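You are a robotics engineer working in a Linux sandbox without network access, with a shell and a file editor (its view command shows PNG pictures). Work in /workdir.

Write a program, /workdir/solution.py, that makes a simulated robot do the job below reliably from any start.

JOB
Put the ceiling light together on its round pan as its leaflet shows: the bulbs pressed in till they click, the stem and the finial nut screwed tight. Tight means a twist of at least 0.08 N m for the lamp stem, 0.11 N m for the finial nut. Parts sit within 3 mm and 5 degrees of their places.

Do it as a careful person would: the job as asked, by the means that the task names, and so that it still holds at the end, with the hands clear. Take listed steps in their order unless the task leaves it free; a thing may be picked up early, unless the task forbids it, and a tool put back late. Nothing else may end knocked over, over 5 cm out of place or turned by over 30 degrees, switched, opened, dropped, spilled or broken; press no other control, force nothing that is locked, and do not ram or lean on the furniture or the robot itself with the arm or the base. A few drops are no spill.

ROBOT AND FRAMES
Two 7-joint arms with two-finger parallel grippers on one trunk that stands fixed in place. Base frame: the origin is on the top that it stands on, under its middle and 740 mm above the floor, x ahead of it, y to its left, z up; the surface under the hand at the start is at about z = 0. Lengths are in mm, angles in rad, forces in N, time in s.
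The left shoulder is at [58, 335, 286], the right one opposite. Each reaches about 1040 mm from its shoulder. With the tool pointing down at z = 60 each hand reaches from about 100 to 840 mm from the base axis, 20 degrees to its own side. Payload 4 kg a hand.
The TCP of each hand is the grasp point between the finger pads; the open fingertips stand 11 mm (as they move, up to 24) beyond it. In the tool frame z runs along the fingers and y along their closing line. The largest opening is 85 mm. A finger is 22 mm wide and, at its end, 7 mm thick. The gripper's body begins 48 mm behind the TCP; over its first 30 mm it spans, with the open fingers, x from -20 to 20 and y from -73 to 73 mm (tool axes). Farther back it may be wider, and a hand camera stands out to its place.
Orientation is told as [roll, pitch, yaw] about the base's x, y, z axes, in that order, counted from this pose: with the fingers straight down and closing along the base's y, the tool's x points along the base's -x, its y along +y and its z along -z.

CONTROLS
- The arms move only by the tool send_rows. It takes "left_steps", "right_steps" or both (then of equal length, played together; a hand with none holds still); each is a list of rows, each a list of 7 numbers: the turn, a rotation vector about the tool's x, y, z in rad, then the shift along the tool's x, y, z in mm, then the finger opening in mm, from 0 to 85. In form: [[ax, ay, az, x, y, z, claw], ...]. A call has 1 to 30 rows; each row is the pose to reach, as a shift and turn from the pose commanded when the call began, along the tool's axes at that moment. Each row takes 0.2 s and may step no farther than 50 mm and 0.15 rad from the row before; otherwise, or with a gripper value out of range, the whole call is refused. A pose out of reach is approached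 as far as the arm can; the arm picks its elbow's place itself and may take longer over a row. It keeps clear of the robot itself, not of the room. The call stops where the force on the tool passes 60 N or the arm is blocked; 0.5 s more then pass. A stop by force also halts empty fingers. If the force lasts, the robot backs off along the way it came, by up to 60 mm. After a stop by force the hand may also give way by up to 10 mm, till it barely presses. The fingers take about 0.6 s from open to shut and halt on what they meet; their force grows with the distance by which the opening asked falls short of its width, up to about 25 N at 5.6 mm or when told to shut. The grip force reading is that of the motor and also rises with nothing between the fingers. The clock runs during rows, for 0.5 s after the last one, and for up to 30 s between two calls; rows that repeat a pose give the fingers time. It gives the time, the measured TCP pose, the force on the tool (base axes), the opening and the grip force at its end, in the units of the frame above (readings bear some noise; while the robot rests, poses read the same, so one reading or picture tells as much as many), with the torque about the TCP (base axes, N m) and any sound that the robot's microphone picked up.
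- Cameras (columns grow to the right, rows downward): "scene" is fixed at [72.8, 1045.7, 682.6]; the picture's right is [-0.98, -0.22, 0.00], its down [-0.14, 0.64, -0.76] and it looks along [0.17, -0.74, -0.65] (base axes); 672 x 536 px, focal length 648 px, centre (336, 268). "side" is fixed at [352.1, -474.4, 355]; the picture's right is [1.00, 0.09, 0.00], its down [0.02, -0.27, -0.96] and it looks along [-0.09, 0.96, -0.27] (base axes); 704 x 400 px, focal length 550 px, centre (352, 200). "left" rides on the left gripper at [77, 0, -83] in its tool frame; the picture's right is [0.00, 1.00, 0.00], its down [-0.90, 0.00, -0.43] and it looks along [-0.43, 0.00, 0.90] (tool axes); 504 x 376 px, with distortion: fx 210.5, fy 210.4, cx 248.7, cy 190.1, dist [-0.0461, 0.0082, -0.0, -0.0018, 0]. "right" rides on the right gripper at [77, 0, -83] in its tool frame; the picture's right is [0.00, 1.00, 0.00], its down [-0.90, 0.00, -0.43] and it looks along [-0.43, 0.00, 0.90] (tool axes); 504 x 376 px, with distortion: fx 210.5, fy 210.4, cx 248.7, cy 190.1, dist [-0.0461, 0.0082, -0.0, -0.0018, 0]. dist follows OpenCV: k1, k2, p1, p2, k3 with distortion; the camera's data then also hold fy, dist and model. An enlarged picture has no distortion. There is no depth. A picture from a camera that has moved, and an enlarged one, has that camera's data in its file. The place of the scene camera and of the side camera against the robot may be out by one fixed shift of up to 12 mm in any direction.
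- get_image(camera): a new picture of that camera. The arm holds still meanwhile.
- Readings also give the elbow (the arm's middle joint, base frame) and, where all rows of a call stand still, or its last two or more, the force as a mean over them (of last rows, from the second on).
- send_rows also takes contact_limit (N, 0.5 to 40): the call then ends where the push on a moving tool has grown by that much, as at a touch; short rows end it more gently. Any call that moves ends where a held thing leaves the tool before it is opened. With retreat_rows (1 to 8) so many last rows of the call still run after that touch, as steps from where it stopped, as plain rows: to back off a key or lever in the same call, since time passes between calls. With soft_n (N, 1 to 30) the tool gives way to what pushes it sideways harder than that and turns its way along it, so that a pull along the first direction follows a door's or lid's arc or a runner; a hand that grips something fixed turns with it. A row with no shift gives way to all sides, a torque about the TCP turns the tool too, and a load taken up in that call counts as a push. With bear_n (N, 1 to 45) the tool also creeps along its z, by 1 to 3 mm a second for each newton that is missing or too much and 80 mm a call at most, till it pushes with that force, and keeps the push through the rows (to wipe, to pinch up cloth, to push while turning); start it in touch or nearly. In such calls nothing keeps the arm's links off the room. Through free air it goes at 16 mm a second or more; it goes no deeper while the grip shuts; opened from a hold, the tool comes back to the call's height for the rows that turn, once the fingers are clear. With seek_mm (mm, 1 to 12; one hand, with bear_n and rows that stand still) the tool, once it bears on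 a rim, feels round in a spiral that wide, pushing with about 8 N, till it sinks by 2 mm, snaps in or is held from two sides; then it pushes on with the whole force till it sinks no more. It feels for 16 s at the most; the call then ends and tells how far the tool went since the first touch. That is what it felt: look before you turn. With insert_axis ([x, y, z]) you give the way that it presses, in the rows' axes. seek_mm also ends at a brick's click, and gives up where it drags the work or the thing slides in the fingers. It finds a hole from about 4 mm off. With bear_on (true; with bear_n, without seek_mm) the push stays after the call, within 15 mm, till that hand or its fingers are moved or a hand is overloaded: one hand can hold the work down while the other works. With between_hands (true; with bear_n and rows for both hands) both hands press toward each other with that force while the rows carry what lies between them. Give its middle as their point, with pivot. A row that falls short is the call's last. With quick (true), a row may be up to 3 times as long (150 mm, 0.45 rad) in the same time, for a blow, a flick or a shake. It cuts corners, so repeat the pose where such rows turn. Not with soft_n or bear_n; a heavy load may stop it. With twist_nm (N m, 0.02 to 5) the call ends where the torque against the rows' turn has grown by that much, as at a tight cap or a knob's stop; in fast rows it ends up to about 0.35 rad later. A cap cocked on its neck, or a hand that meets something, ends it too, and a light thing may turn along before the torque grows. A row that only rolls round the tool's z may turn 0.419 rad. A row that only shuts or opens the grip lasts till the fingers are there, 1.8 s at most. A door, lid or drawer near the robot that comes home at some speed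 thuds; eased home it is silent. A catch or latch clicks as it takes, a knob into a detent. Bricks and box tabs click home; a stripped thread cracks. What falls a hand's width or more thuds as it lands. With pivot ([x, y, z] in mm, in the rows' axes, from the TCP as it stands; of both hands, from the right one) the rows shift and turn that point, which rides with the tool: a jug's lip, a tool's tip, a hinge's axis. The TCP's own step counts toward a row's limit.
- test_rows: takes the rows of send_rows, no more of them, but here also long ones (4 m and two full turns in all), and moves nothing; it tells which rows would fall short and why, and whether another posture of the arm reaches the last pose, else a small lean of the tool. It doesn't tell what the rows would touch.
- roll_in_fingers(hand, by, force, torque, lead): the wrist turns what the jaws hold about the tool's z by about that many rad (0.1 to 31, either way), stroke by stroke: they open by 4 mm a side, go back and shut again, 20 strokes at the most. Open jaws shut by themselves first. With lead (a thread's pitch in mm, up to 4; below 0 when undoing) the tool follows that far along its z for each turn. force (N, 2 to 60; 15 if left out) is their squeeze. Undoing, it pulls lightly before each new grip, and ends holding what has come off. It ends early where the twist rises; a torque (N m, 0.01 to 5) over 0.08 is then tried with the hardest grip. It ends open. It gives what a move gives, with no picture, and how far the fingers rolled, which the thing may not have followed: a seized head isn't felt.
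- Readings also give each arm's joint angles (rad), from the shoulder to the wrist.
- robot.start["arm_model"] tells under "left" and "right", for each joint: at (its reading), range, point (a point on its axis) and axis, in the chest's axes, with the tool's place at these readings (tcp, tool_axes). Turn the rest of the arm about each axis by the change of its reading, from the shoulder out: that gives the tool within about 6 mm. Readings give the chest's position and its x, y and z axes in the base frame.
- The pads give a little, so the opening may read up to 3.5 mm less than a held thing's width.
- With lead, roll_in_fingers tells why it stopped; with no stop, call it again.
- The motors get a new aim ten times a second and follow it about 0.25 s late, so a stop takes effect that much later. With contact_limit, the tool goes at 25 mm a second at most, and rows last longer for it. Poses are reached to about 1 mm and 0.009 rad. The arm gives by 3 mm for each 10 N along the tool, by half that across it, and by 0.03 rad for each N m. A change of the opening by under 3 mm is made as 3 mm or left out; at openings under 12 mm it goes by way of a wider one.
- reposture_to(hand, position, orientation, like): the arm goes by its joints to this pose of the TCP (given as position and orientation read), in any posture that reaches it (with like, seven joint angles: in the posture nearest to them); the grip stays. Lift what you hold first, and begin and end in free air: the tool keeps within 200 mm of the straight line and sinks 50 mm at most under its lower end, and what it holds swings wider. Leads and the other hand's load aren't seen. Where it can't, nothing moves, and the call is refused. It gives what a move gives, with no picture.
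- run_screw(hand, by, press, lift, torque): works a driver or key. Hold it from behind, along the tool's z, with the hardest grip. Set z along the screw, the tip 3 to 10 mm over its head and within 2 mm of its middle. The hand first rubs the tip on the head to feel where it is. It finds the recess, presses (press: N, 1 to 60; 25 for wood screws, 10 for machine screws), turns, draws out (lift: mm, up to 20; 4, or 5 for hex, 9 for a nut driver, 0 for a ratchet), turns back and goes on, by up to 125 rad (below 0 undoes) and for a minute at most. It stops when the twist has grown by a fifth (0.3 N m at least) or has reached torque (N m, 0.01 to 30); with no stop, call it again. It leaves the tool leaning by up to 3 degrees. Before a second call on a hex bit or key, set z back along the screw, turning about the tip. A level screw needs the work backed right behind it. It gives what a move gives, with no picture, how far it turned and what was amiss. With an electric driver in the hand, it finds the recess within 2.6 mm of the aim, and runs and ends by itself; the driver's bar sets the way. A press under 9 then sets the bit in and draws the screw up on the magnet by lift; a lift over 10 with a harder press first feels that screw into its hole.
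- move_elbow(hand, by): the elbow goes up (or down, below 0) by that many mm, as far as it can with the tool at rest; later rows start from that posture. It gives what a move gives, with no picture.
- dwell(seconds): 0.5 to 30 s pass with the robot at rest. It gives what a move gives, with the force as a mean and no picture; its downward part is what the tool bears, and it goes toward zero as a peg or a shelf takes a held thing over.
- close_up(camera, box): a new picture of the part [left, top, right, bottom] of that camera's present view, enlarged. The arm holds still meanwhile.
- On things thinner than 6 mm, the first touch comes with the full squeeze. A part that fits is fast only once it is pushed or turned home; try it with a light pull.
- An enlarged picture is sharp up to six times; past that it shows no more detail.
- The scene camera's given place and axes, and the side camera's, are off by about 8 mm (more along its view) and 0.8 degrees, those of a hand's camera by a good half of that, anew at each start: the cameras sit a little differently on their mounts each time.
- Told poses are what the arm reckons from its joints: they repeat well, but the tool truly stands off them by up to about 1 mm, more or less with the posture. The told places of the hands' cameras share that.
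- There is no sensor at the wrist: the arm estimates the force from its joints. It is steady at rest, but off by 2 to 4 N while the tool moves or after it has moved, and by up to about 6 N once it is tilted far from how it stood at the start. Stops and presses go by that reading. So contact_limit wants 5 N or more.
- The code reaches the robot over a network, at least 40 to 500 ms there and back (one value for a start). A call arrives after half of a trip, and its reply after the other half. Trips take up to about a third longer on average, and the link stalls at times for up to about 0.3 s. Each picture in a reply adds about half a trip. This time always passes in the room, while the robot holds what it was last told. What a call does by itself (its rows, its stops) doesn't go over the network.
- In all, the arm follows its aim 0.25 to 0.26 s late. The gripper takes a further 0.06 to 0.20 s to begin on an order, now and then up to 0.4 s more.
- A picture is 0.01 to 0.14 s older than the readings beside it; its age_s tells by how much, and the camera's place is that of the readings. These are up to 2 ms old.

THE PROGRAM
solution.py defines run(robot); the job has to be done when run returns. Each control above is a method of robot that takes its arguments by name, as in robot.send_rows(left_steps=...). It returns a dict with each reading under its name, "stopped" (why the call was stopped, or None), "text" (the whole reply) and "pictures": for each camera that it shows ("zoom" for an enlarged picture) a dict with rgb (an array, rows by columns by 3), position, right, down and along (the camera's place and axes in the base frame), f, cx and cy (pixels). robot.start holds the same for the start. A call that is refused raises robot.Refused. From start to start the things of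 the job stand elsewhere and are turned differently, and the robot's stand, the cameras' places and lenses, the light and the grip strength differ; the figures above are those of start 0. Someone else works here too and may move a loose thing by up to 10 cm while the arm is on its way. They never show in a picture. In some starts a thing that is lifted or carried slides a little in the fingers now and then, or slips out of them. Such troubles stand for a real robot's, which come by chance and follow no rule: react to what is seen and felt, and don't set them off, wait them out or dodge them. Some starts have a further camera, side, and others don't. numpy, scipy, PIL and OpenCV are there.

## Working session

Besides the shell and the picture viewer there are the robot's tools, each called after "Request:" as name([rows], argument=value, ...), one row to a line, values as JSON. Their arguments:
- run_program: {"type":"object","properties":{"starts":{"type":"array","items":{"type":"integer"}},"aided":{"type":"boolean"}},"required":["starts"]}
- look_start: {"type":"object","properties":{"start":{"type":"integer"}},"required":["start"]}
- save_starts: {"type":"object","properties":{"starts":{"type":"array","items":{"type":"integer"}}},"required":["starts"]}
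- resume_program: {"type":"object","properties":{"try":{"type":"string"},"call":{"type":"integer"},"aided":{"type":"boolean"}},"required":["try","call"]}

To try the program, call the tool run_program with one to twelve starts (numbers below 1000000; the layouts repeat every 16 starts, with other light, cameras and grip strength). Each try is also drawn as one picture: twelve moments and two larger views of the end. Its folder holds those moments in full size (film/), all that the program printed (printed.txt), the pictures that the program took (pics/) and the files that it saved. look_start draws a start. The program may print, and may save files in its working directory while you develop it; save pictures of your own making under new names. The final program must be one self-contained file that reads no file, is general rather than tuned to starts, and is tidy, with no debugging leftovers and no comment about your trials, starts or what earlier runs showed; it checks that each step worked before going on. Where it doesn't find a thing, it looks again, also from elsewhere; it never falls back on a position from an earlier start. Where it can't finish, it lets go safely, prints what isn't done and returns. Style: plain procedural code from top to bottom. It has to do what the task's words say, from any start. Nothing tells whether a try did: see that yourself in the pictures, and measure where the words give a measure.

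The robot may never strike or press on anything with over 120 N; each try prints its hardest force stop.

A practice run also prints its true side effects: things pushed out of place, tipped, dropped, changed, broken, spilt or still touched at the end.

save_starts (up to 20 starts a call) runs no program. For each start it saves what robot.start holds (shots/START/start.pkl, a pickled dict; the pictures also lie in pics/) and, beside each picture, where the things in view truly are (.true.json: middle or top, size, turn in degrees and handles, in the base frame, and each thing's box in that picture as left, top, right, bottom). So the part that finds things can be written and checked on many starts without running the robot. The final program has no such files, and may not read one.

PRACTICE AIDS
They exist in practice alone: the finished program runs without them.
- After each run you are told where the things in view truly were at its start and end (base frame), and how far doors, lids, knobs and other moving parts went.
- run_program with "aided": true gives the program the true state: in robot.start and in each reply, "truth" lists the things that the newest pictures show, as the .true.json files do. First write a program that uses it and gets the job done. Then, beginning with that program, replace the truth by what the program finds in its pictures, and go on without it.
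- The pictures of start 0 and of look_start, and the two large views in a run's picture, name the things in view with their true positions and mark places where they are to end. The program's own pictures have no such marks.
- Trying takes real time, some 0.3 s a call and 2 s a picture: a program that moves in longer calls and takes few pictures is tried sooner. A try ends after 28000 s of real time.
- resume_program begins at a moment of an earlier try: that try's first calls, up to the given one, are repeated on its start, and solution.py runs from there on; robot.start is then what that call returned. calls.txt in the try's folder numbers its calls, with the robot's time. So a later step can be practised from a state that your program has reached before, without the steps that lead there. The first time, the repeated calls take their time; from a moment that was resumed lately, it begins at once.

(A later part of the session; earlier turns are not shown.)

```bash
cd /workdir && cat src/a_head.py src/b_motion.py src/c_vision.py
```

```text
"""Puts the ceiling light together: reflector, three bulbs, stem, dome shade, trim ring, finial nut."""
from contextlib import suppress

import cv2
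import numpy as np
from scipy.optimize import least_squares
from scipy.spatial import cKDTree
from scipy.spatial.transform import Rotation

HANDS = ("left", "right")
OTHER = {"left": "right", "right": "left"}
SIDE = {"left": 1.0, "right": -1.0}
EX, EY, EZ = np.eye(3)
DOWN = np.diag([-1.0, 1.0, -1.0])
WRIST = 309.5       # from the wrist to the TCP
SPAN = (246, 727)   # from the shoulder to the wrist
PLAY = 7            # by how much the fingers are opened wider than a part
TIME_LIMIT = 6000   # seconds after which no new step is begun
CAMERA = np.array([[0, -0.9027, -0.4303, 77], [1, 0, 0, 0], [0, -0.4303, 0.9027, -83], [0, 0, 0, 1]])

NOW = {}      # the newest readings
HEARD = []    # the sounds of each call
AIM = {}      # hand -> pose last commanded
CLAW = {}     # hand -> opening last commanded
MOUNT = {}    # hand -> its camera's measured pose in the tool frame
LENS = {}     # hand -> its camera's picture size, centre and focal length
LOAD = {}     # hand -> the part that it holds: kind, pose in the tool frame, width between the pads
LOOSE = []    # the parts that lie about, each with its kind and pose
FITTED = []   # the kinds of the parts that are on the pan, each with its pose in the pan's frame
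LAST = {}     # kind -> the place on the table over which such a part was last held
MISSED = []   # the tool poses at which a part could not be taken or fitted
LEVEL = {}    # hand -> the pan's height as its camera sees it
ROOM = {}     # the pan's pose and whether it is lost, and the heights of all that is no part of the lamp


class Trouble(Exception):
    """A step went wrong."""


# ---------------------------------------------------------------- geometry

def vec(*values):
    return np.array(values, float)


def norm(v):
    return np.linalg.norm(v, axis=-1)


def dot(a, b):
    return (a * b).sum(-1)


def unit(v):
    return v / np.maximum(norm(v), 1e-9)[..., None]


def wrap(angle, period=2 * np.pi):
    return (angle + period / 2) % period - period / 2


def heading(v):
    return np.arctan2(v[..., 1], v[..., 0])


def level(angle):
    return vec(np.cos(angle), np.sin(angle), 0)


def turn(rotvec):
    return Rotation.from_rotvec(rotvec).as_matrix()


def rotvec(matrix):
    return Rotation.from_matrix(matrix).as_rotvec()


def swing(a, b):
    """The shortest rotation vector that takes direction a to direction b."""
    axis = np.cross(a, b)
    return unit(axis) * np.arctan2(norm(axis), dot(a, b))[..., None]


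def frame(origin, axes=np.eye(3)):
    pose = np.eye(4)
    pose[:3, :3], pose[:3, 3] = axes, origin
    return pose


def apply(pose, points):
    return points @ pose[:3, :3].T + pose[:3, 3]


def inverse(pose):
    return np.linalg.inv(pose)


def shifted(pose, shift):
    return frame(shift) @ pose


def backed(pose, distance):
    return shifted(pose, -distance * pose[:3, 2])


def at_height(pose, z):
    return shifted(pose, EZ * (z - pose[2, 3]))


def pointing_down(position, side, lean=0.0):
    """Tool pose with the camera on the given side (a heading); lean tips the wrist toward that side."""
    return frame(position, turn(EZ * (side + np.pi)) @ DOWN @ turn(-EY * lean))


# ---------------------------------------------------------------- moving the arms

def shoulder(hand):
    return vec(60, 330 * SIDE[hand], 286)


def told(hand):
    axes = Rotation.from_euler("xyz", NOW[hand + "_orientation"]).as_matrix() @ DOWN
    return frame(NOW[hand + "_position"], axes)


def opening(hand):
    return NOW[hand + "_width"]


def force(hand):
    return vec(*NOW[hand + "_ft_force"])


def take_readings(reply):
    NOW.clear()
    NOW.update(reply)
    HEARD.append(str(reply.get("heard")))
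    return reply


def wrist_of(hand, pose):
    return pose[..., :3, 3] - WRIST * pose[..., :3, 2] - shoulder(hand)


def lean_and_twist(hand, pose):
    """The tool's lean from plumb, and its turn from where the camera faces away from the shoulder."""
    lean = swing(-EZ, pose[..., :3, 2])
    side = heading(dot(turn(-lean), pose[..., None, :3, 0]))
    return lean, wrap(side - heading(pose[..., :3, 3] - shoulder(hand)))


def ease(hand, poses):
    """How far the arm is from its limits and from the parked other arm at each pose: 1 is ample, under 0 is out of reach."""
    wrist, (x, y, z) = wrist_of(hand, poses), poses[:, :3, :3].transpose(2, 0, 1)
    span, sideways = norm(wrist)[:, None], unit(np.cross(EZ, wrist))
    rise = np.arccos(np.clip((421 ** 2 + span ** 2 - 314 ** 2) / (2 * 421 * span), -1, 1))
    forearm = unit(wrist - 421 * (np.cos(rise) * unit(wrist) + np.sin(rise) * np.cross(unit(wrist), sideways)))
    hinge = np.cross(forearm, z)
    swivel = np.arccos(np.clip(dot(unit(hinge), sideways), -1, 1))
    bend = np.arctan2(norm(hinge), dot(forearm, z))
    roll, twist = np.arctan2(dot(hinge, x), -dot(hinge, y)), lean_and_twist(hand, poses)[1]
    flat, other = wrist[:, :2], vec(88, -378 * SIDE[hand]) - shoulder(hand)[:2]
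    gap = norm(flat * np.clip(flat @ other / dot(flat, flat), 0, 1)[:, None] - other)
    return np.min([(span[:, 0] - SPAN[0]) / 30, (SPAN[1] - span[:, 0]) / 30, (gap - 115) / 30,
                   (2.0 - swivel) / 0.6, (bend - 0.15) / 0.3, (1.95 - bend) / 0.3,
                   (2.9 - np.max(np.abs([roll, twist, roll - twist]), 0)) / 0.6], 0).clip(-1, 1)


def within_reach(hand, pose):
    """The pose, drawn in or pushed out at its height till the arm can take it."""
    wrist = wrist_of(hand, pose)
    flat, (least, most) = wrist * vec(1, 1, 0), np.sqrt(np.maximum(np.square(SPAN) - wrist[2] ** 2, 0))
    return shifted(pose, unit(flat) * (np.clip(norm(flat), least, most) - norm(flat)))


def straight(a, b, step=45.0):
    """Poses from a to b, one row apart."""
    shift, spin = b[:3, 3] - a[:3, 3], rotvec(b[:3, :3] @ a[:3, :3].T)
    count = int(max(1, np.ceil(norm(shift) / step), np.ceil(norm(spin) / 0.14)))
    return [frame(a[:3, 3] + shift * k / count, turn(spin * k / count) @ a[:3, :3]) for k in range(1, count + 1)]


def across(hand, a, b):
    """Poses from a to b that keep off the robot's columns and turn the way the wrist can."""
    (lean_a, twist_a), (lean_b, twist_b) = lean_and_twist(hand, a), lean_and_twist(hand, b)
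    count = int(2 + max(norm(b[:3, 3] - a[:3, 3]) / 40, (abs(twist_b - twist_a) + norm(lean_b - lean_a)) / 0.13))
    poses = []
    for s in np.arange(1, count + 1) / count:
        position = a[:3, 3] + s * (b[:3, 3] - a[:3, 3])
        for column in (shoulder(hand)[:2], np.zeros(2)):
            ends = [min(260, norm(end[:2, 3] - column)) for end in (a, b)]
            room = min(260, ends[0] + 400 * s, ends[1] + 400 * (1 - s))
            position[:2] = column + unit(position[:2] - column) * max(room, norm(position[:2] - column))
        side = heading(position - shoulder(hand)) + twist_a + s * (twist_b - twist_a)
        poses.append(frame(position, turn(lean_a + s * (lean_b - lean_a)) @ pointing_down(position, side)[:3, :3]))
    return poses


def rows_for(hand, poses):
    steps = [inverse(AIM[hand]) @ pose for pose in poses]
    return [[*map(float, rotvec(step[:3, :3])), *map(float, step[:3, 3]), float(CLAW[hand])] for step in steps]


def play(robot, hand, poses, **options):
    """Runs the hand through the poses; returns why it stopped early, or None."""
    fine = [AIM[hand]]
    for pose in poses:
        fine += straight(fine[-1], pose, 49.0)
    for first in range(1, len(fine), 30):
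        part = fine[first:first + 30]
        reply = take_readings(robot.send_rows(**{hand + "_steps": rows_for(hand, part)}, **options))
        short = next((key for key in reply if "out of reach" in key), None)
        off = inverse(part[-1]) @ told(hand)
        reached = not reply["stopped"] and norm(off[:3, 3]) < 3 and norm(rotvec(off[:3, :3])) < 0.02
        AIM[hand] = part[-1] if reached else told(hand)
        if hand in LOAD:
            LAST[LOAD[hand]["kind"]] = AIM[hand][:3, 3] * vec(1, 1, 0)
            if opening(hand) < LOAD[hand]["width"] - 7:
                raise Trouble(f"the {LOAD.pop(hand)['kind']} slipped out of the {hand} hand")
        if reply["stopped"] or short:
            return reply["stopped"] or reply[short]
    return None


def move(robot, hand, *poses):
    """A move through free air."""
    stopped = play(robot, hand, poses)
    if stopped:
        raise Trouble(f"the {hand} arm stopped on its way: {stopped}")


def way_to(hand, goal):
    """Poses on the straight way to the goal, each within the arm's reach."""
    return [within_reach(hand, pose) for pose in straight(AIM[hand], goal)]


def feel(robot, hand, goal, limit=6):
    """Goes slowly to the goal or to a touch; returns how far short it is."""
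    play(robot, hand, straight(AIM[hand], goal, 3.0), contact_limit=limit)
    return norm(AIM[hand][:3, 3] - goal[:3, 3])


def set_claw(robot, hand, width):
    """Opens or shuts the fingers; a change too small for the gripper is made by way of another opening."""
    if 0.3 < abs(width - CLAW[hand]) < 3.5:
        set_claw(robot, hand, width + PLAY if width < 75 else width - PLAY)
    CLAW[hand] = width
    play(robot, hand, [AIM[hand]] * 2)
    return opening(hand)


def unwind(robot, hand, z):
    """If the upper arm has wound itself far round, rises well above z and turns it back to the middle of its range."""
    if abs(NOW[hand + "_joint angles"][2]) < 0.8:
        return
    play(robot, hand, way_to(hand, at_height(AIM[hand], max(z + 50, 300))))
    pose, joints = AIM[hand], NOW[hand + "_joint angles"]
    like = [-SIDE[hand] * heading(pose[:3, 3] - shoulder(hand)), 0.2, 0, joints[3], 0, joints[5],
            -SIDE[hand] * lean_and_twist(hand, pose)[1]]
    angles = Rotation.from_matrix(pose[:3, :3] @ DOWN).as_euler("xyz")
    with suppress(robot.Refused):
        take_readings(robot.reposture_to(hand=hand, position=pose[:3, 3].tolist(), orientation=angles.tolist(),
                                         like=[float(angle) for angle in like]))

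# ---------------------------------------------------------------- pictures

def project(view, points):
    seen = apply(inverse(view["camera"]), points)
    return view["centre"] + view["f"] * seen[..., :2] / np.maximum(seen[..., 2:], 1.0)


def sample(image, pixels):
    """The image's values at the pixels, 0 outside it."""
    flat = np.clip(pixels, -9, 9999).reshape(-1, 2).astype(np.float32)
    grid = np.resize(flat, (len(flat) // 1024 + 1, 1024, 2))
    values = cv2.remap(image, grid, None, cv2.INTER_LINEAR).reshape(-1, *image.shape[2:])
    return values[:len(flat)].reshape(pixels.shape[:-1] + image.shape[2:])


def inside(view, pixels, border=2):
    return ((pixels > border) & (pixels < vec(*view["colour"].shape[1::-1]) - 1 - border)).all(-1)


def as_view(picture, hand):
    """A picture with its true camera pose, and the tool's pose as it was taken."""
    left, _, right = np.linalg.svd(np.array([picture["right"], picture["down"], picture["along"]]).T)
    tool = frame(picture["position"], left @ right) @ inverse(CAMERA)
    colour = cv2.GaussianBlur(picture["rgb"].astype(np.float32), (0, 0), 0.8)
    return {"hand": hand, "tool": tool, "camera": tool @ MOUNT.get(hand, CAMERA), "colour": colour,
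            "f": picture["f"], "centre": vec(picture["cx"], picture["cy"]) - 0.5}


def picture_of(robot, hand, box):
    """An enlarged picture; it tells the tool's pose more exactly than the readings do."""
    view = as_view(robot.close_up(camera=hand, box=[float(edge) for edge in box])["pictures"]["zoom"], hand)
    AIM[hand] = view["tool"]
    return view


def look(robot, hand, point, span):
    """An enlarged picture that shows about span mm around the point."""
    seen = apply(inverse(told(hand) @ MOUNT[hand]), point)
    flat, size, f = seen[:2] / max(seen[2], 1), LENS[hand]["size"], LENS[hand]["f"]
    half = size / 2 * np.clip(f * span / max(seen[2], 1) / size[1], 1 / 6, 1)
    middle = np.clip(LENS[hand]["centre"] + f * flat * (1 - 0.04 * min(flat @ flat, 2)), half, size - half)
    return picture_of(robot, hand, [*(middle - half), *(middle + half)])


# ---------------------------------------------------------------- fitting outlines to pictures
# An outline is an array of rows: a point on an edge, and the edge's direction there.

def line(a, b, count=6):
    s = (np.arange(count)[:, None] + 0.5) / count
    a, b = vec(*a), vec(*b)
    return np.hstack([a + s * (b - a), np.tile(unit(b - a), (count, 1))])


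def circle(radius, z, count=36):
    a = np.arange(count) * 2 * np.pi / count
    zero = np.zeros(count)
    return np.column_stack([radius * np.cos(a), radius * np.sin(a), zero + z, -np.sin(a), np.cos(a), zero])


def rectangle(centre, length, width, count=5):
    corners = vec(*centre) + np.array([[1, 1, 0], [-1, 1, 0], [-1, -1, 0], [1, -1, 0]]) * vec(length, width, 0) / 2
    sides = zip(corners, np.roll(corners, -1, 0))
    return np.vstack([line(0.92 * a + 0.08 * b, 0.08 * a + 0.92 * b, count) for a, b in sides])


def placed(pose, outline):
    return np.hstack([apply(pose, outline[:, :3]), outline[:, 3:] @ pose[:3, :3].T])


def traced(view, outline):
    """The outline's pixels and the directions across it."""
    pixels = project(view, outline[..., :3])
    along = unit(project(view, outline[..., :3] + 0.1 * outline[..., 3:]) - pixels)
    return pixels, along[..., ::-1] * vec(-1, 1)


def edge_directions(colour):
    """Per pixel, the edge's direction as a doubled angle; sharp edges count alike whatever their contrast."""
    gx, gy = (cv2.Sobel(np.sqrt(colour + 4), cv2.CV_32F, *order) / 4 for order in ((1, 0), (0, 1)))
    xx, yy, xy = (cv2.transform(product, np.full((1, 3), 1 / 3)) for product in (gx * gx, gy * gy, gx * gy))
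    return np.dstack([xx - yy, 2 * xy]) / (xx + yy + 0.04)[..., None]


def edge_score(view, edges, outlines):
    """For each outline, the number of its points that agree with the picture's edges."""
    pixels, normal = traced(view, outlines)
    field = sample(edges, pixels)
    agreement = field[..., 0] * (normal[..., 0] ** 2 - normal[..., 1] ** 2) + field[..., 1] * 2 * normal.prod(-1)
    return np.minimum(agreement, 1.0).sum(-1)


def steps(limit, step):
    return np.arange(-limit, limit + step / 2, step)


def grid(*axes):
    return np.stack(np.meshgrid(*axes, indexing="ij"), -1).reshape(-1, len(axes))


def seen_outline(outline_of, pose, view):
    return placed(pose, outline_of(apply(inverse(pose), view["camera"][:3, 3])))


def search_part(views, outline_of, poses, shifts, blur=2.0):
    """The best of the poses at the best of the shifts (on the base's axes), and its score."""
    parts = np.array_split(np.hstack([shifts, 0 * shifts])[:, None], len(shifts) // 1500 + 1)
    scores, visible = np.zeros((len(poses), len(shifts))), np.zeros((len(poses), 1))
    for view in views:
        edges = cv2.GaussianBlur(edge_directions(view["colour"]), (0, 0), blur) * max(1.0, 0.6 * blur)
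        for k, pose in enumerate(poses):
            outline = seen_outline(outline_of, pose, view)
            outline = outline[inside(view, project(view, outline[:, :3]))]
            scores[k] += np.concatenate([edge_score(view, edges, outline + part) for part in parts])
            visible[k] += len(outline)
    scores /= np.maximum(visible, 30)
    which, where = np.unravel_index(scores.argmax(), scores.shape)
    return shifted(poses[which], shifts[where]), scores.max()


def nearest_edges(view, outline, reach):
    """For each point of the outline, the clearest edge within reach (pixels) across it."""
    pixels, normal = traced(view, outline)
    offsets = steps(reach + 1, 0.5)
    across_edge = pixels[:, None] + offsets[:, None] * normal[:, None]
    along = (normal[:, ::-1] * vec(-1, 1))[:, None]
    profile = sum(sample(view["colour"], across_edge + k * along) for k in (-2, -1, 0, 1, 2)) / 5
    slope = norm(profile[:, 2:] - profile[:, :-2]) / np.sqrt(3)
    low, mid, high = slope[:, :-2], slope[:, 1:-1], slope[:, 2:]
    peaks = np.sqrt(mid) * (mid >= low) * (mid >= high) * np.exp(-0.5 * (offsets[2:-2] / reach) ** 2)
    at = np.arange(len(pixels)), peaks.argmax(1)
    offset = offsets[2:-2][at[1]] + 0.25 * (low[at] - high[at]) / np.minimum(low[at] - 2 * mid[at] + high[at], -1e-6)
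    found = (peaks[at] > 0.9) & inside(view, across_edge[:, 0]) & inside(view, across_edge[:, -1])
    return pixels + offset[:, None] * normal, normal, found * np.minimum(1.0, mid[at] / 4)


def fit_part(views, outline_of, pose, about, shift, spin, reaches=(8, 5, 3, 2)):
    """The pose near the given one that lays the outline on the pictures' edges, and the share that then lies on one.
    Shift and spin tell how far it is likely to be off, on the axes of the frame `about`."""
    spread, best = np.maximum(vec(*shift, *spin), 1e-5), np.zeros(6)

    def motion(x):
        return about @ frame(x[:3], turn(x[3:])) @ inverse(about)

    for reach in reaches:
        outlines = [seen_outline(outline_of, motion(best) @ pose, view) for view in views]
        edges = [nearest_edges(view, outline, reach) for view, outline in zip(views, outlines)]
        weight, undo = np.concatenate([edge[2] for edge in edges]), inverse(motion(best))

        def gaps(x):
            step = motion(x) @ undo
            return np.concatenate([((project(view, apply(step, outline[:, :3])) - pixels) * normal).sum(1)
                                   for view, outline, (pixels, normal, _) in zip(views, outlines, edges)])

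        best = least_squares(lambda x: np.append(gaps(x) * weight, x / spread), best,
                             loss="cauchy", f_scale=reach / 4, x_scale=spread, max_nfev=12).x
    return motion(best) @ pose, np.mean((abs(gaps(best)) < 1.0) & (weight > 0.2))
```

```bash
cd /workdir && cat src/d_calib.py src/e_parts.py src/f_survey.py
```

```text
# ---------------------------------------------------------------- the hand cameras' true mounts

def gripper_outline():
    """Edges of the open pads and of the palm, in the tool frame."""
    edges = []
    for s in (1, -1):
        edges += [line((-10.8, s * 42.84, -24), (-10.8, s * 42.84, 3), 12),
                  line((-6, s * 42.84, 11.2), (6, s * 42.84, 11.2), 6),
                  line((11.36, s * 44.33, -25), (11.36, s * 44.33, 5), 12),
                  line((11.36, s * 49.4, -25), (11.36, s * 49.4, 5), 12),
                  line((11.36, s * 45.3, -26.48), (11.36, s * 49, -26.48), 4),
                  line((10, s * 45.3, 9.59), (10, s * 48.8, 9.59), 4),
                  line((10.93, s * 8.5, -48.8), (10.93, s * 14.7, -48.8), 8),
                  line((10.93, s * 15.39, -49.3), (10.93, s * 15.39, -51.1), 5),
                  line((10.93, s * 7.07, -49.01), (10.93, s * 0.8, -50.7), 8)]
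    return np.vstack(edges)


def gripper_pictures(robot, hand):
    centre, f = LENS[hand]["centre"], LENS[hand]["f"]
    boxes = [(-0.85, 0.05, -0.08, 0.62), (0.06, 0.05, 0.83, 0.62), (-0.4, 0.31, 0.37, 0.88)]
    return [picture_of(robot, hand, np.tile(centre, 2) + f * vec(*box)) for box in boxes]


def measure_mount(hand, views):
    """Sets MOUNT from pictures of the hand's own open fingers; tells whether they fitted."""
    edges, views, pose = gripper_outline(), [dict(view, camera=CAMERA) for view in views], np.eye(4)
    for step, count, blur in ((1.5, 10, 5.0), (0.5, 4, 2.5)):
        pose = search_part(views, lambda eye: edges, [pose], grid(*[steps(count * step, step)] * 3), blur)[0]
    pose, share = fit_part(views, lambda eye: edges, pose, CAMERA, (5, 5, 5), (0.01, 0.01, 0.01), (8, 6, 4, 3, 2))
    if share > 0.22:
        MOUNT[hand] = inverse(pose) @ CAMERA
    return hand in MOUNT


# ---------------------------------------------------------------- the parts' shapes
# A part's frame has its z along the part's axis and its origin at the lower end. A profile lists heights and radii.

SOCKETS = [43.1 * level(np.radians(120 * k - 90)) for k in range(3)]
SOCKET_TOP = 29.7
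BULB = [(10.8, 10.5), *((53.5 + 7.3 * np.sin(a), 10.5 * np.cos(a)) for a in np.linspace(0, np.pi / 2, 7))]
STEM = [(0, 7.6), (13.8, 7.6), (13.8, 5.95), (61, 5.95), (61, 10.7), (85, 10.7), (85, 3.95), (122.5, 3.95), (122.5, 3), (124.2, 3)]
FINIAL = [(0, 11.4), (11, 11.4), (11, 12.9), (23.6, 12.9), (24.55, 9.9), (28.6, 4.27), (33.25, 5.7), (39.1, 1)]
RING = [(0, 21.1), (7, 21.1)]
PAN = [(0, 100), (19.7, 96.3), (19.7, 56), (SOCKET_TOP, 56)]
REFLECTOR = [(0, 74.45), (2, 74.45), (2, 14.5), (40, 14.5)]
DOME = [(0, 88), (20, 87.6), (40, 85.2), (55, 81), (70, 73), (80, 63.4), (90, 46), (98, 19.6), (117.8, 19.6)]


def flanks(profile, eye, step):
    """Both sides of a turned shape as the eye sees them."""
    edges = [np.zeros((0, 6))]
    for low, high in zip(np.array(profile), np.array(profile[1:])):
        if high[0] > low[0]:
            count = int(np.ceil(norm(high - low) / step))
            h, r = (low + (np.arange(count)[:, None] + 0.5) / count * (high - low)).T
            slope = (high[1] - low[1]) / (high[0] - low[0])
            cosine = (r - slope * (h - eye[2])) / max(norm(eye[:2]), 1e-6)
            h, r, half = h[abs(cosine) < 1], r[abs(cosine) < 1], np.arccos(cosine[abs(cosine) < 1])
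            for a in (heading(eye) + half, heading(eye) - half):
                points = np.column_stack([r * np.cos(a), r * np.sin(a), h])
                outward = np.column_stack([np.cos(a), np.sin(a), 0 * a - slope])
                edges.append(np.hstack([points, unit(np.cross(outward, points - eye))]))
    return np.vstack(edges)


def unhidden(edges, profile, eye):
    """The points of the edges that the turned shape doesn't hide from the eye."""
    outline = np.vstack(edges)
    rays = outline[:, None, :3] + unit(eye - outline[:, :3])[:, None] * np.geomspace(0.6, 150, 32)[:, None]
    radii = np.interp(rays[..., 2], *np.transpose(profile), left=0, right=0)
    return outline[(norm(rays[..., :2]) > radii - 0.2).all(1)]


def slots_outline(eye):
    return np.vstack([rectangle(socket + SOCKET_TOP * EZ, 14.7, 5.53) for socket in SOCKETS] + [circle(96.3, 19.7, 60)])


def pan_outline(eye):
    return np.vstack([rectangle(socket + SOCKET_TOP * EZ, 21.14, 17.11) for socket in SOCKETS] + [slots_outline(eye)])


def reflector_outline(eye):
    holes = [rectangle(socket + 2 * EZ, 22.84, 18.81) for socket in SOCKETS]
    return np.vstack([circle(74.45, 2, 60), circle(14.5, 40, 20), circle(10.7, 40, 20), *holes])


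def blade_outline(eye):
    """The edges of a bulb's chamfered blade on those of its faces that are turned to the eye."""
    corners = np.array([[1, 1], [-1, 1], [-1, -1], [1, -1]]) / 2
    tiers = np.array([np.column_stack([corners * size, np.full(4, z)])
                      for size, z in (((11.8, 2.35), 0), ((13.9, 4.75), 2.9), ((13.9, 4.75), 10.8))])
    after = np.roll(tiers, -1, 1)
    front = (np.cross(after - tiers, np.roll(tiers, -1, 0) - tiers) * (eye - tiers)).sum(-1) > 0
    edges = []
    for k in range(4):
        edges += [(tiers[0, k], after[0, k], 7 - 5 * (k % 2), front[0, k] or eye[2] < 0),
                  (tiers[2, k], after[2, k], 5 - 3 * (k % 2), front[1, k]),
                  *((tiers[j, k], tiers[j + 1, k], 3 + 2 * j, front[j, k] or front[j, k - 1]) for j in (0, 1))]
    return np.vstack([line(a, b, count * int(seen)) for a, b, count, seen in edges])


def crown_outline(eye):
    """The silhouette of a bulb's rounded end, which is half of a flattened ball."""
    ball = frame(53.5 * EZ, np.diag([10.5, 10.5, 7.3]))
    toward = apply(inverse(ball), eye)
    rim = circle(np.sqrt(1 - 1 / dot(toward, toward)), 1 / norm(toward), 40)
    rim = placed(ball @ frame(np.zeros(3), turn(swing(EZ, toward))), rim)
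    return rim[rim[:, 2] > 53.5]


def bulb_outline(eye):
    edges = [flanks(BULB[:2], eye, 2), crown_outline(eye), circle(10.5, 10.8, 24), circle(10.5, 26.3, 24), blade_outline(eye)]
    return unhidden(edges, BULB, eye)


def stem_outline(eye):
    """From near by, the sides of the hexagon and of the knurl are left out: they change as the stem turns."""
    sides = [STEM] if norm(eye) > 300 else [STEM[2:4], STEM[6:8]]
    rims = [circle(STEM[k][1], STEM[k][0], count) for k, count in ((0, 16), (2, 16), (5, 30), (6, 12), (9, 16))]
    return unhidden([flanks(side, eye, 3) for side in sides] + rims, STEM, eye)


def finial_outline(eye):
    sides = [FINIAL] if norm(eye) > 250 else [FINIAL[:2], FINIAL[5:]]
    rims = [circle(FINIAL[k][1], FINIAL[k][0], count) for k, count in ((0, 40), (3, 24), (4, 16), (6, 20))]
    return unhidden([flanks(side, eye, 1.2) for side in sides] + rims, FINIAL, eye)


def ring_outline(eye):
    return unhidden([circle(21.1, 0), circle(21.1, 7), circle(4.77, 7, 16)], RING, eye)


def dome_outline(eye):
    """The edges of the neck and its hole; from far off, the silhouette too."""
    rims = np.array([circle(r, h) for h, r in DOME[:-2]])
    bulge = dot(rims[..., :2] - eye[:2], unit(rims[..., :2])) / (eye[2] - rims[..., 2])
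    silhouette = rims[bulge.argmax(0), np.arange(36)] if eye[2] > 350 else rims[0]
    return unhidden([circle(19.6, 117.8), circle(5.54, 117.8), silhouette], DOME, eye)


def leaflet_outline(eye):
    """The sloping sides of a leaflet on its stand, whose origin is the middle of its foot."""
    return np.vstack([line((0, y, 0), (110, y, 190), 30) for y in (-210, 210)] + [line((0, -210, 0), (0, 210, 0), 20)])


# Per kind: its outline and profile, and the least score of a find; gripped upright, its width and how far down the tips go.
PARTS = {"pan": dict(outline=pan_outline, profile=PAN, score=0.36),
         "reflector": dict(outline=reflector_outline, profile=REFLECTOR, score=0.4, width=29, floor=23.5),
         "dome": dict(outline=dome_outline, profile=DOME, score=0.37, width=39, floor=100),
         "stem": dict(outline=stem_outline, profile=STEM, score=0.3, width=22.5, floor=62),
         "bulb": dict(outline=bulb_outline, profile=[(0, 7), (10.8, 7), *BULB], score=0.3, width=21, floor=34),
         "finial": dict(outline=finial_outline, profile=FINIAL, score=0.33, width=26, floor=11.5),
         "ring": dict(outline=ring_outline, profile=RING, score=0.33, width=42, floor=1)}

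# Per kind, heights in the pan's frame: where it comes to rest when set down, above which it can't touch anything, and
# where it waits while the camera looks at the lamp, how far aside. Further, how far above its seat the hand has to
# reach, by how much it may stay above its seat, and how many tries it gets, how far apart.
SEATS = {"reflector": dict(z=8, entry=34, look=100, aside=140, rise=45, high=3.5, tries=12, slack=0.65),
         "bulb": dict(z=18.8, entry=34, look=62, aside=0, rise=45, high=7, tries=6, slack=1.25),
         "stem": dict(z=20, entry=52, look=80, aside=0, rise=60, high=3.5, tries=10, slack=0.9),
         "dome": dict(z=8, entry=52, look=170, aside=210, rise=150, high=3.5, tries=10, slack=1.2),
         "ring": dict(z=126, entry=145, look=200, aside=0, rise=60, high=7.5, tries=10, slack=0.9),
         "finial": dict(z=139, entry=145, look=175, aside=0, rise=36, high=3.5, tries=10, slack=0.8)}

# Per kind that is screwed on: the twist to tighten it with, the least turn that this takes, and its height then.
SCREWED = {"stem": dict(torque=0.15, turn=12, z=16), "finial": dict(torque=0.18, turn=22, z=134)}


def length_of(kind):
    return PARTS[kind]["profile"][-1][0]


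def radius_of(kind):
    return max(radius for _, radius in PARTS[kind]["profile"])


def middle(kind, pose):
    return apply(pose, length_of(kind) / 2 * EZ)


def surface(profile, step):
    """Points all over a turned shape."""
    corners = np.array([(profile[0][0], 0), *profile, (profile[-1][0], 0)], float)
    rings = np.vstack([np.linspace(a, b, int(norm(b - a) / step) + 2) for a, b in zip(corners, corners[1:])])
    return np.vstack([circle(r, h, int(6.3 * r / step) + 4)[:, :3] for h, r in rings])


def lying(position, toward, dip=0.0):
    """The pose of a part that lies with its axis along the heading, dipping by an angle."""
    return frame(position, np.array([np.cross(EZ, level(toward)), EZ, level(toward)]).T @ turn(EX * dip))


def standing(position, yaw=0.0):
    return frame(position, turn(EZ * yaw))


def rolled(pose, angle):
    return pose @ frame(np.zeros(3), turn(EZ * angle))


def tip_of(width):
    """How far the fingertips stand beyond the TCP."""
    return 24.2 - 13 * ((width / 2 - 5) / 37.5) ** 2


# ---------------------------------------------------------------- finding things on the table
# The plan is a grid of cells on the table: its rows run along x, its columns along y.

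CELL = 2.0
CORNER = np.array([-100.0, -960.0])
PLAN = (460, 1000)


def plan_to_pixels(view, z):
    cells = [[0, CELL, CORNER[0]], [CELL, 0, CORNER[1]], [0, 0, z], [0, 0, 1]]
    lens = [[view["f"], 0, view["centre"][0]], [0, view["f"], view["centre"][1]], [0, 0, 1]]
    return lens @ inverse(view["camera"])[:3] @ cells


def on_plan(view, image, z):
    return cv2.warpPerspective(image, plan_to_pixels(view, z), PLAN[::-1], flags=cv2.WARP_INVERSE_MAP | cv2.INTER_LINEAR)


def cells_of(points):
    cells = np.clip(np.rint((points[..., :2] - CORNER) / CELL).astype(int), 0, np.array(PLAN) - 1)
    return cells[..., 0], cells[..., 1]


def mean_plan(views, z, layer_of):
    """The mean over the views of layer_of(the view's colours and tints as they fall on the plan at height z)."""
    total, count = 0, np.zeros(PLAN, np.float32)
    for view in views:
        seen = cv2.erode(on_plan(view, np.ones(view["colour"].shape[:2], np.uint8), z), np.ones((5, 5)))
        total = total + np.atleast_3d(layer_of(view)) * seen[..., None]
        count += seen
    return total / np.maximum(count, 1)[..., None]


def add_table_colour(views):
    """Notes in each view the colour that the table has for its camera."""
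    for hand in {view["hand"] for view in views}:
        own = [view for view in views if view["hand"] == hand]
        logs = np.log(np.vstack([view["colour"][::6, ::6].reshape(-1, 3) for view in own]) + 4)
        table = np.median(logs[logs.mean(1) > np.quantile(logs.mean(1), 0.4)], 0)
        for view in own:
            view["table"] = table


def tints(view):
    """Per pixel, how much lighter, warmer and greener than the table it is."""
    return cv2.transform(np.log(view["colour"] + 4) - view["table"], np.array([[1 / 3, 1 / 3, 1 / 3], [1, 0, -1], [-0.6, 1, -0.4]]))


def edge_plan(views, z):
    return mean_plan(views, z, lambda view: edge_directions(on_plan(view, view["colour"], z)))


def match_plan(edges, outline):
    """Per cell, how well the plan's edges agree with a level outline about it."""
    half = np.ceil(abs(outline[:, :2]).max(0) / CELL).astype(int) + 4
    kernel = np.zeros((*(2 * half + 1), 2), np.float32)
    angle = 2 * np.arctan2(-outline[:, 4], outline[:, 3])
    np.add.at(kernel, tuple((np.rint(outline[:, :2] / CELL).astype(int) + half).T), np.stack([np.cos(angle), np.sin(angle)], 1))
    kernel = cv2.GaussianBlur(kernel, (0, 0), 0.8) / len(outline)
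    return sum(cv2.filter2D(edges[..., k], -1, kernel[..., k], borderType=cv2.BORDER_CONSTANT) for k in (0, 1))


def blob_plan(layer, radius):
    """Per cell, how much a round patch about it stands out from its surroundings."""
    return cv2.GaussianBlur(layer, (0, 0), 0.6 * radius / CELL) - cv2.GaussianBlur(layer, (0, 0), 1.8 * radius / CELL)


def peaks(score, count, gap):
    """The places of the highest scores, a gap apart."""
    score, places = score.copy(), []
    for _ in range(count):
        row, column = np.unravel_index(score.argmax(), PLAN)
        places.append(vec(*(CORNER + CELL * vec(row, column)), 0))
        cv2.circle(score, (int(column), int(row)), int(gap / CELL), float(score.min()), -1)
    return places


def views_of(views, point, count=6):
    """The views that show the point, the nearest first."""
    showing = [view for view in views if inside(view, project(view, point), 12)]
    return sorted(showing, key=lambda view: norm(view["camera"][:3, 3] - point))[:count]


def all_round(count):
    return np.arange(count) * 2 * np.pi / count


def hints(kind, views):
    """Per cell, a sign of a part of that kind; and the ways in which it may rest with that sign at the origin."""
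    if kind == "bulb":
        tint = mean_plan(views, 12, lambda view: np.clip(on_plan(view, tints(view), 12), -0.8, 0.8))
        return blob_plan(0.5 * tint[..., 0] + tint[..., 1] + 3 * tint[..., 2], 12), \
            [lying(10.5 * EZ, a) @ frame(-43 * EZ) for a in all_round(24)]
    if kind == "finial":
        tint = mean_plan(views, 12, lambda view: np.clip(on_plan(view, tints(view), 12), -1.2, 0))
        rests = [lying(z * EZ, a, dip) @ frame(-15 * EZ) for z, dip in ((12.6, 0), (15.5, 0.65)) for a in all_round(24)]
        return blob_plan(-tint[..., 0], 14), rests + [np.eye(4)]
    if kind == "dome":
        tint = mean_plan(views, 50, lambda view: np.clip(on_plan(view, tints(view), 50), 0, 0.4))
        neck = np.vstack([circle(19.6, 0, 200), circle(5.54, 0, 200)])
        return 3 * blob_plan(tint[..., 0], 70) + match_plan(edge_plan(views, 118), neck), [np.eye(4)]
    z, radius, foot, turns = {"pan": (19.7, 96.3, 0, 90), "reflector": (2, 74.45, 0, 72), "ring": (7, 21.1, 0, 1),
                              "stem": (91, 10.7, 6, 1)}[kind]
    return match_plan(edge_plan(views, z), circle(radius, 0, 400)), [standing(foot * EZ, a) for a in all_round(turns)]


def right_colour(kind, pose, views):
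    """Bulbs are pale yellow, the stem is steel, the ring and the nut are dark bronze."""
    radius, z, low, high = {"bulb": (4, 43, (-0.3, -1, 0), (9, 0.7, 1)), "stem": (3, 68, (-9, -1, -1), (9, 0.5, 0.08)),
                            "finial": (5, 14, (-9, 0.03, -1), (-0.25, 0.55, 0.08)),
                            "ring": (17, 7, (-9, 0.03, -1), (-0.25, 0.55, 0.08))}.get(kind, (0, 0, -9, 9))
    spots = apply(pose, circle(radius, z, 12)[:, :3])
    tint = np.median(np.vstack([sample(tints(view), project(view, spots)) for view in views]), 0)
    return ((low < tint) & (tint < high)).all()


def find(kind, views, allowed):
    """Poses where a part of that kind seems to rest, each with a score."""
    signs, poses = hints(kind, views)
    outline_of, found = lamp_outline if kind == "pan" else PARTS[kind]["outline"], []
    for place in peaks(np.where(allowed, signs, signs.min()), 3 if len(poses) > 60 else 10, 20):
        near = views_of(views, place + poses[0][2, 3] * EZ + (kind in ("dome", "stem")) * 80 * EZ)
        if near:
            pose, _ = search_part(near, outline_of, [shifted(pose, place) for pose in poses],
                                  grid(steps(4, 2), steps(4, 2), [0, 4, 8]), 2.0)
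            upright = pose[2, 2] > 0.7
            about = frame(pose[:3, 3]) if upright else pose @ frame(25 * EZ)
            spin = (0, 0, 0.05) if upright else (0.1, 0.1, 0)
            pose, _ = fit_part(near, outline_of, pose, about, (3, 3, 3), spin, (4, 3, 2))
            if right_colour(kind, pose, near):
                found.append(search_part(near, outline_of, [pose], np.zeros((1, 3)), 1.0))
    return found


def find_fallen(kind, views, allowed):
    """The same for a part that has fallen where it was last held, and may lean on something in any attitude."""
    outline_of, half, found = PARTS[kind]["outline"], length_of(kind) / 2, []
    around, box = views_of(views, LAST[kind] + 30 * EZ), grid(steps(100, 4), steps(100, 4), steps(96, 8))
    for dip in steps(1.5, 0.125):
        centre = LAST[kind] + (19 + half * abs(np.sin(dip))) * EZ
        for a in all_round(int(50 * np.cos(dip)) + 1):
            pose = lying(centre, a, dip) @ frame(-half * EZ)
            shifts = box @ pose[:3, :3].T
            shifts = shifts[(abs(shifts[:, 2]) < 16) & (norm(shifts) < 100)]
            pose, _ = search_part(around, lambda eye: outline_of(eye)[::3], [pose], shifts, 2.5)
            near = views_of(views, middle(kind, pose))
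            if len(near) > 2 and allowed[cells_of(middle(kind, pose))]:
                pose, _ = fit_part(near, outline_of, pose, pose @ frame(half * EZ), (3, 3, 5), (0.1, 0.1, 0), (6, 4, 3, 2))
                if right_colour(kind, pose, near):
                    found.append((pose, search_part(near, outline_of, [pose], np.zeros((1, 3)), 1.0)[1] - 0.08))
    return found


def find_leaflets(views):
    edges, yaws, found = edge_plan(views, 0), steps(0.12, 0.015), []
    foot = line((0, -210, 0), (0, 210, 0), 400)
    scores = np.array([match_plan(edges, placed(standing(np.zeros(3), yaw), foot)) for yaw in yaws])
    for place in peaks(scores.max(0), 16, 60):
        pose = standing(place, yaws[scores[(slice(None), *cells_of(place))].argmax()])
        near = [view for view in views if inside(view, project(view, placed(pose, foot)[::20, :3])).any()]
        found.append(search_part(near, leaflet_outline, [pose], grid(steps(4, 2), steps(60, 2), [0]) @ pose[:3, :3].T, 1.5))
    return [pose for pose, score in found
            if score > 0.57 and all(score >= rival or norm(pose[:3, 3] - other[:3, 3]) > 300 for other, rival in found)]
```

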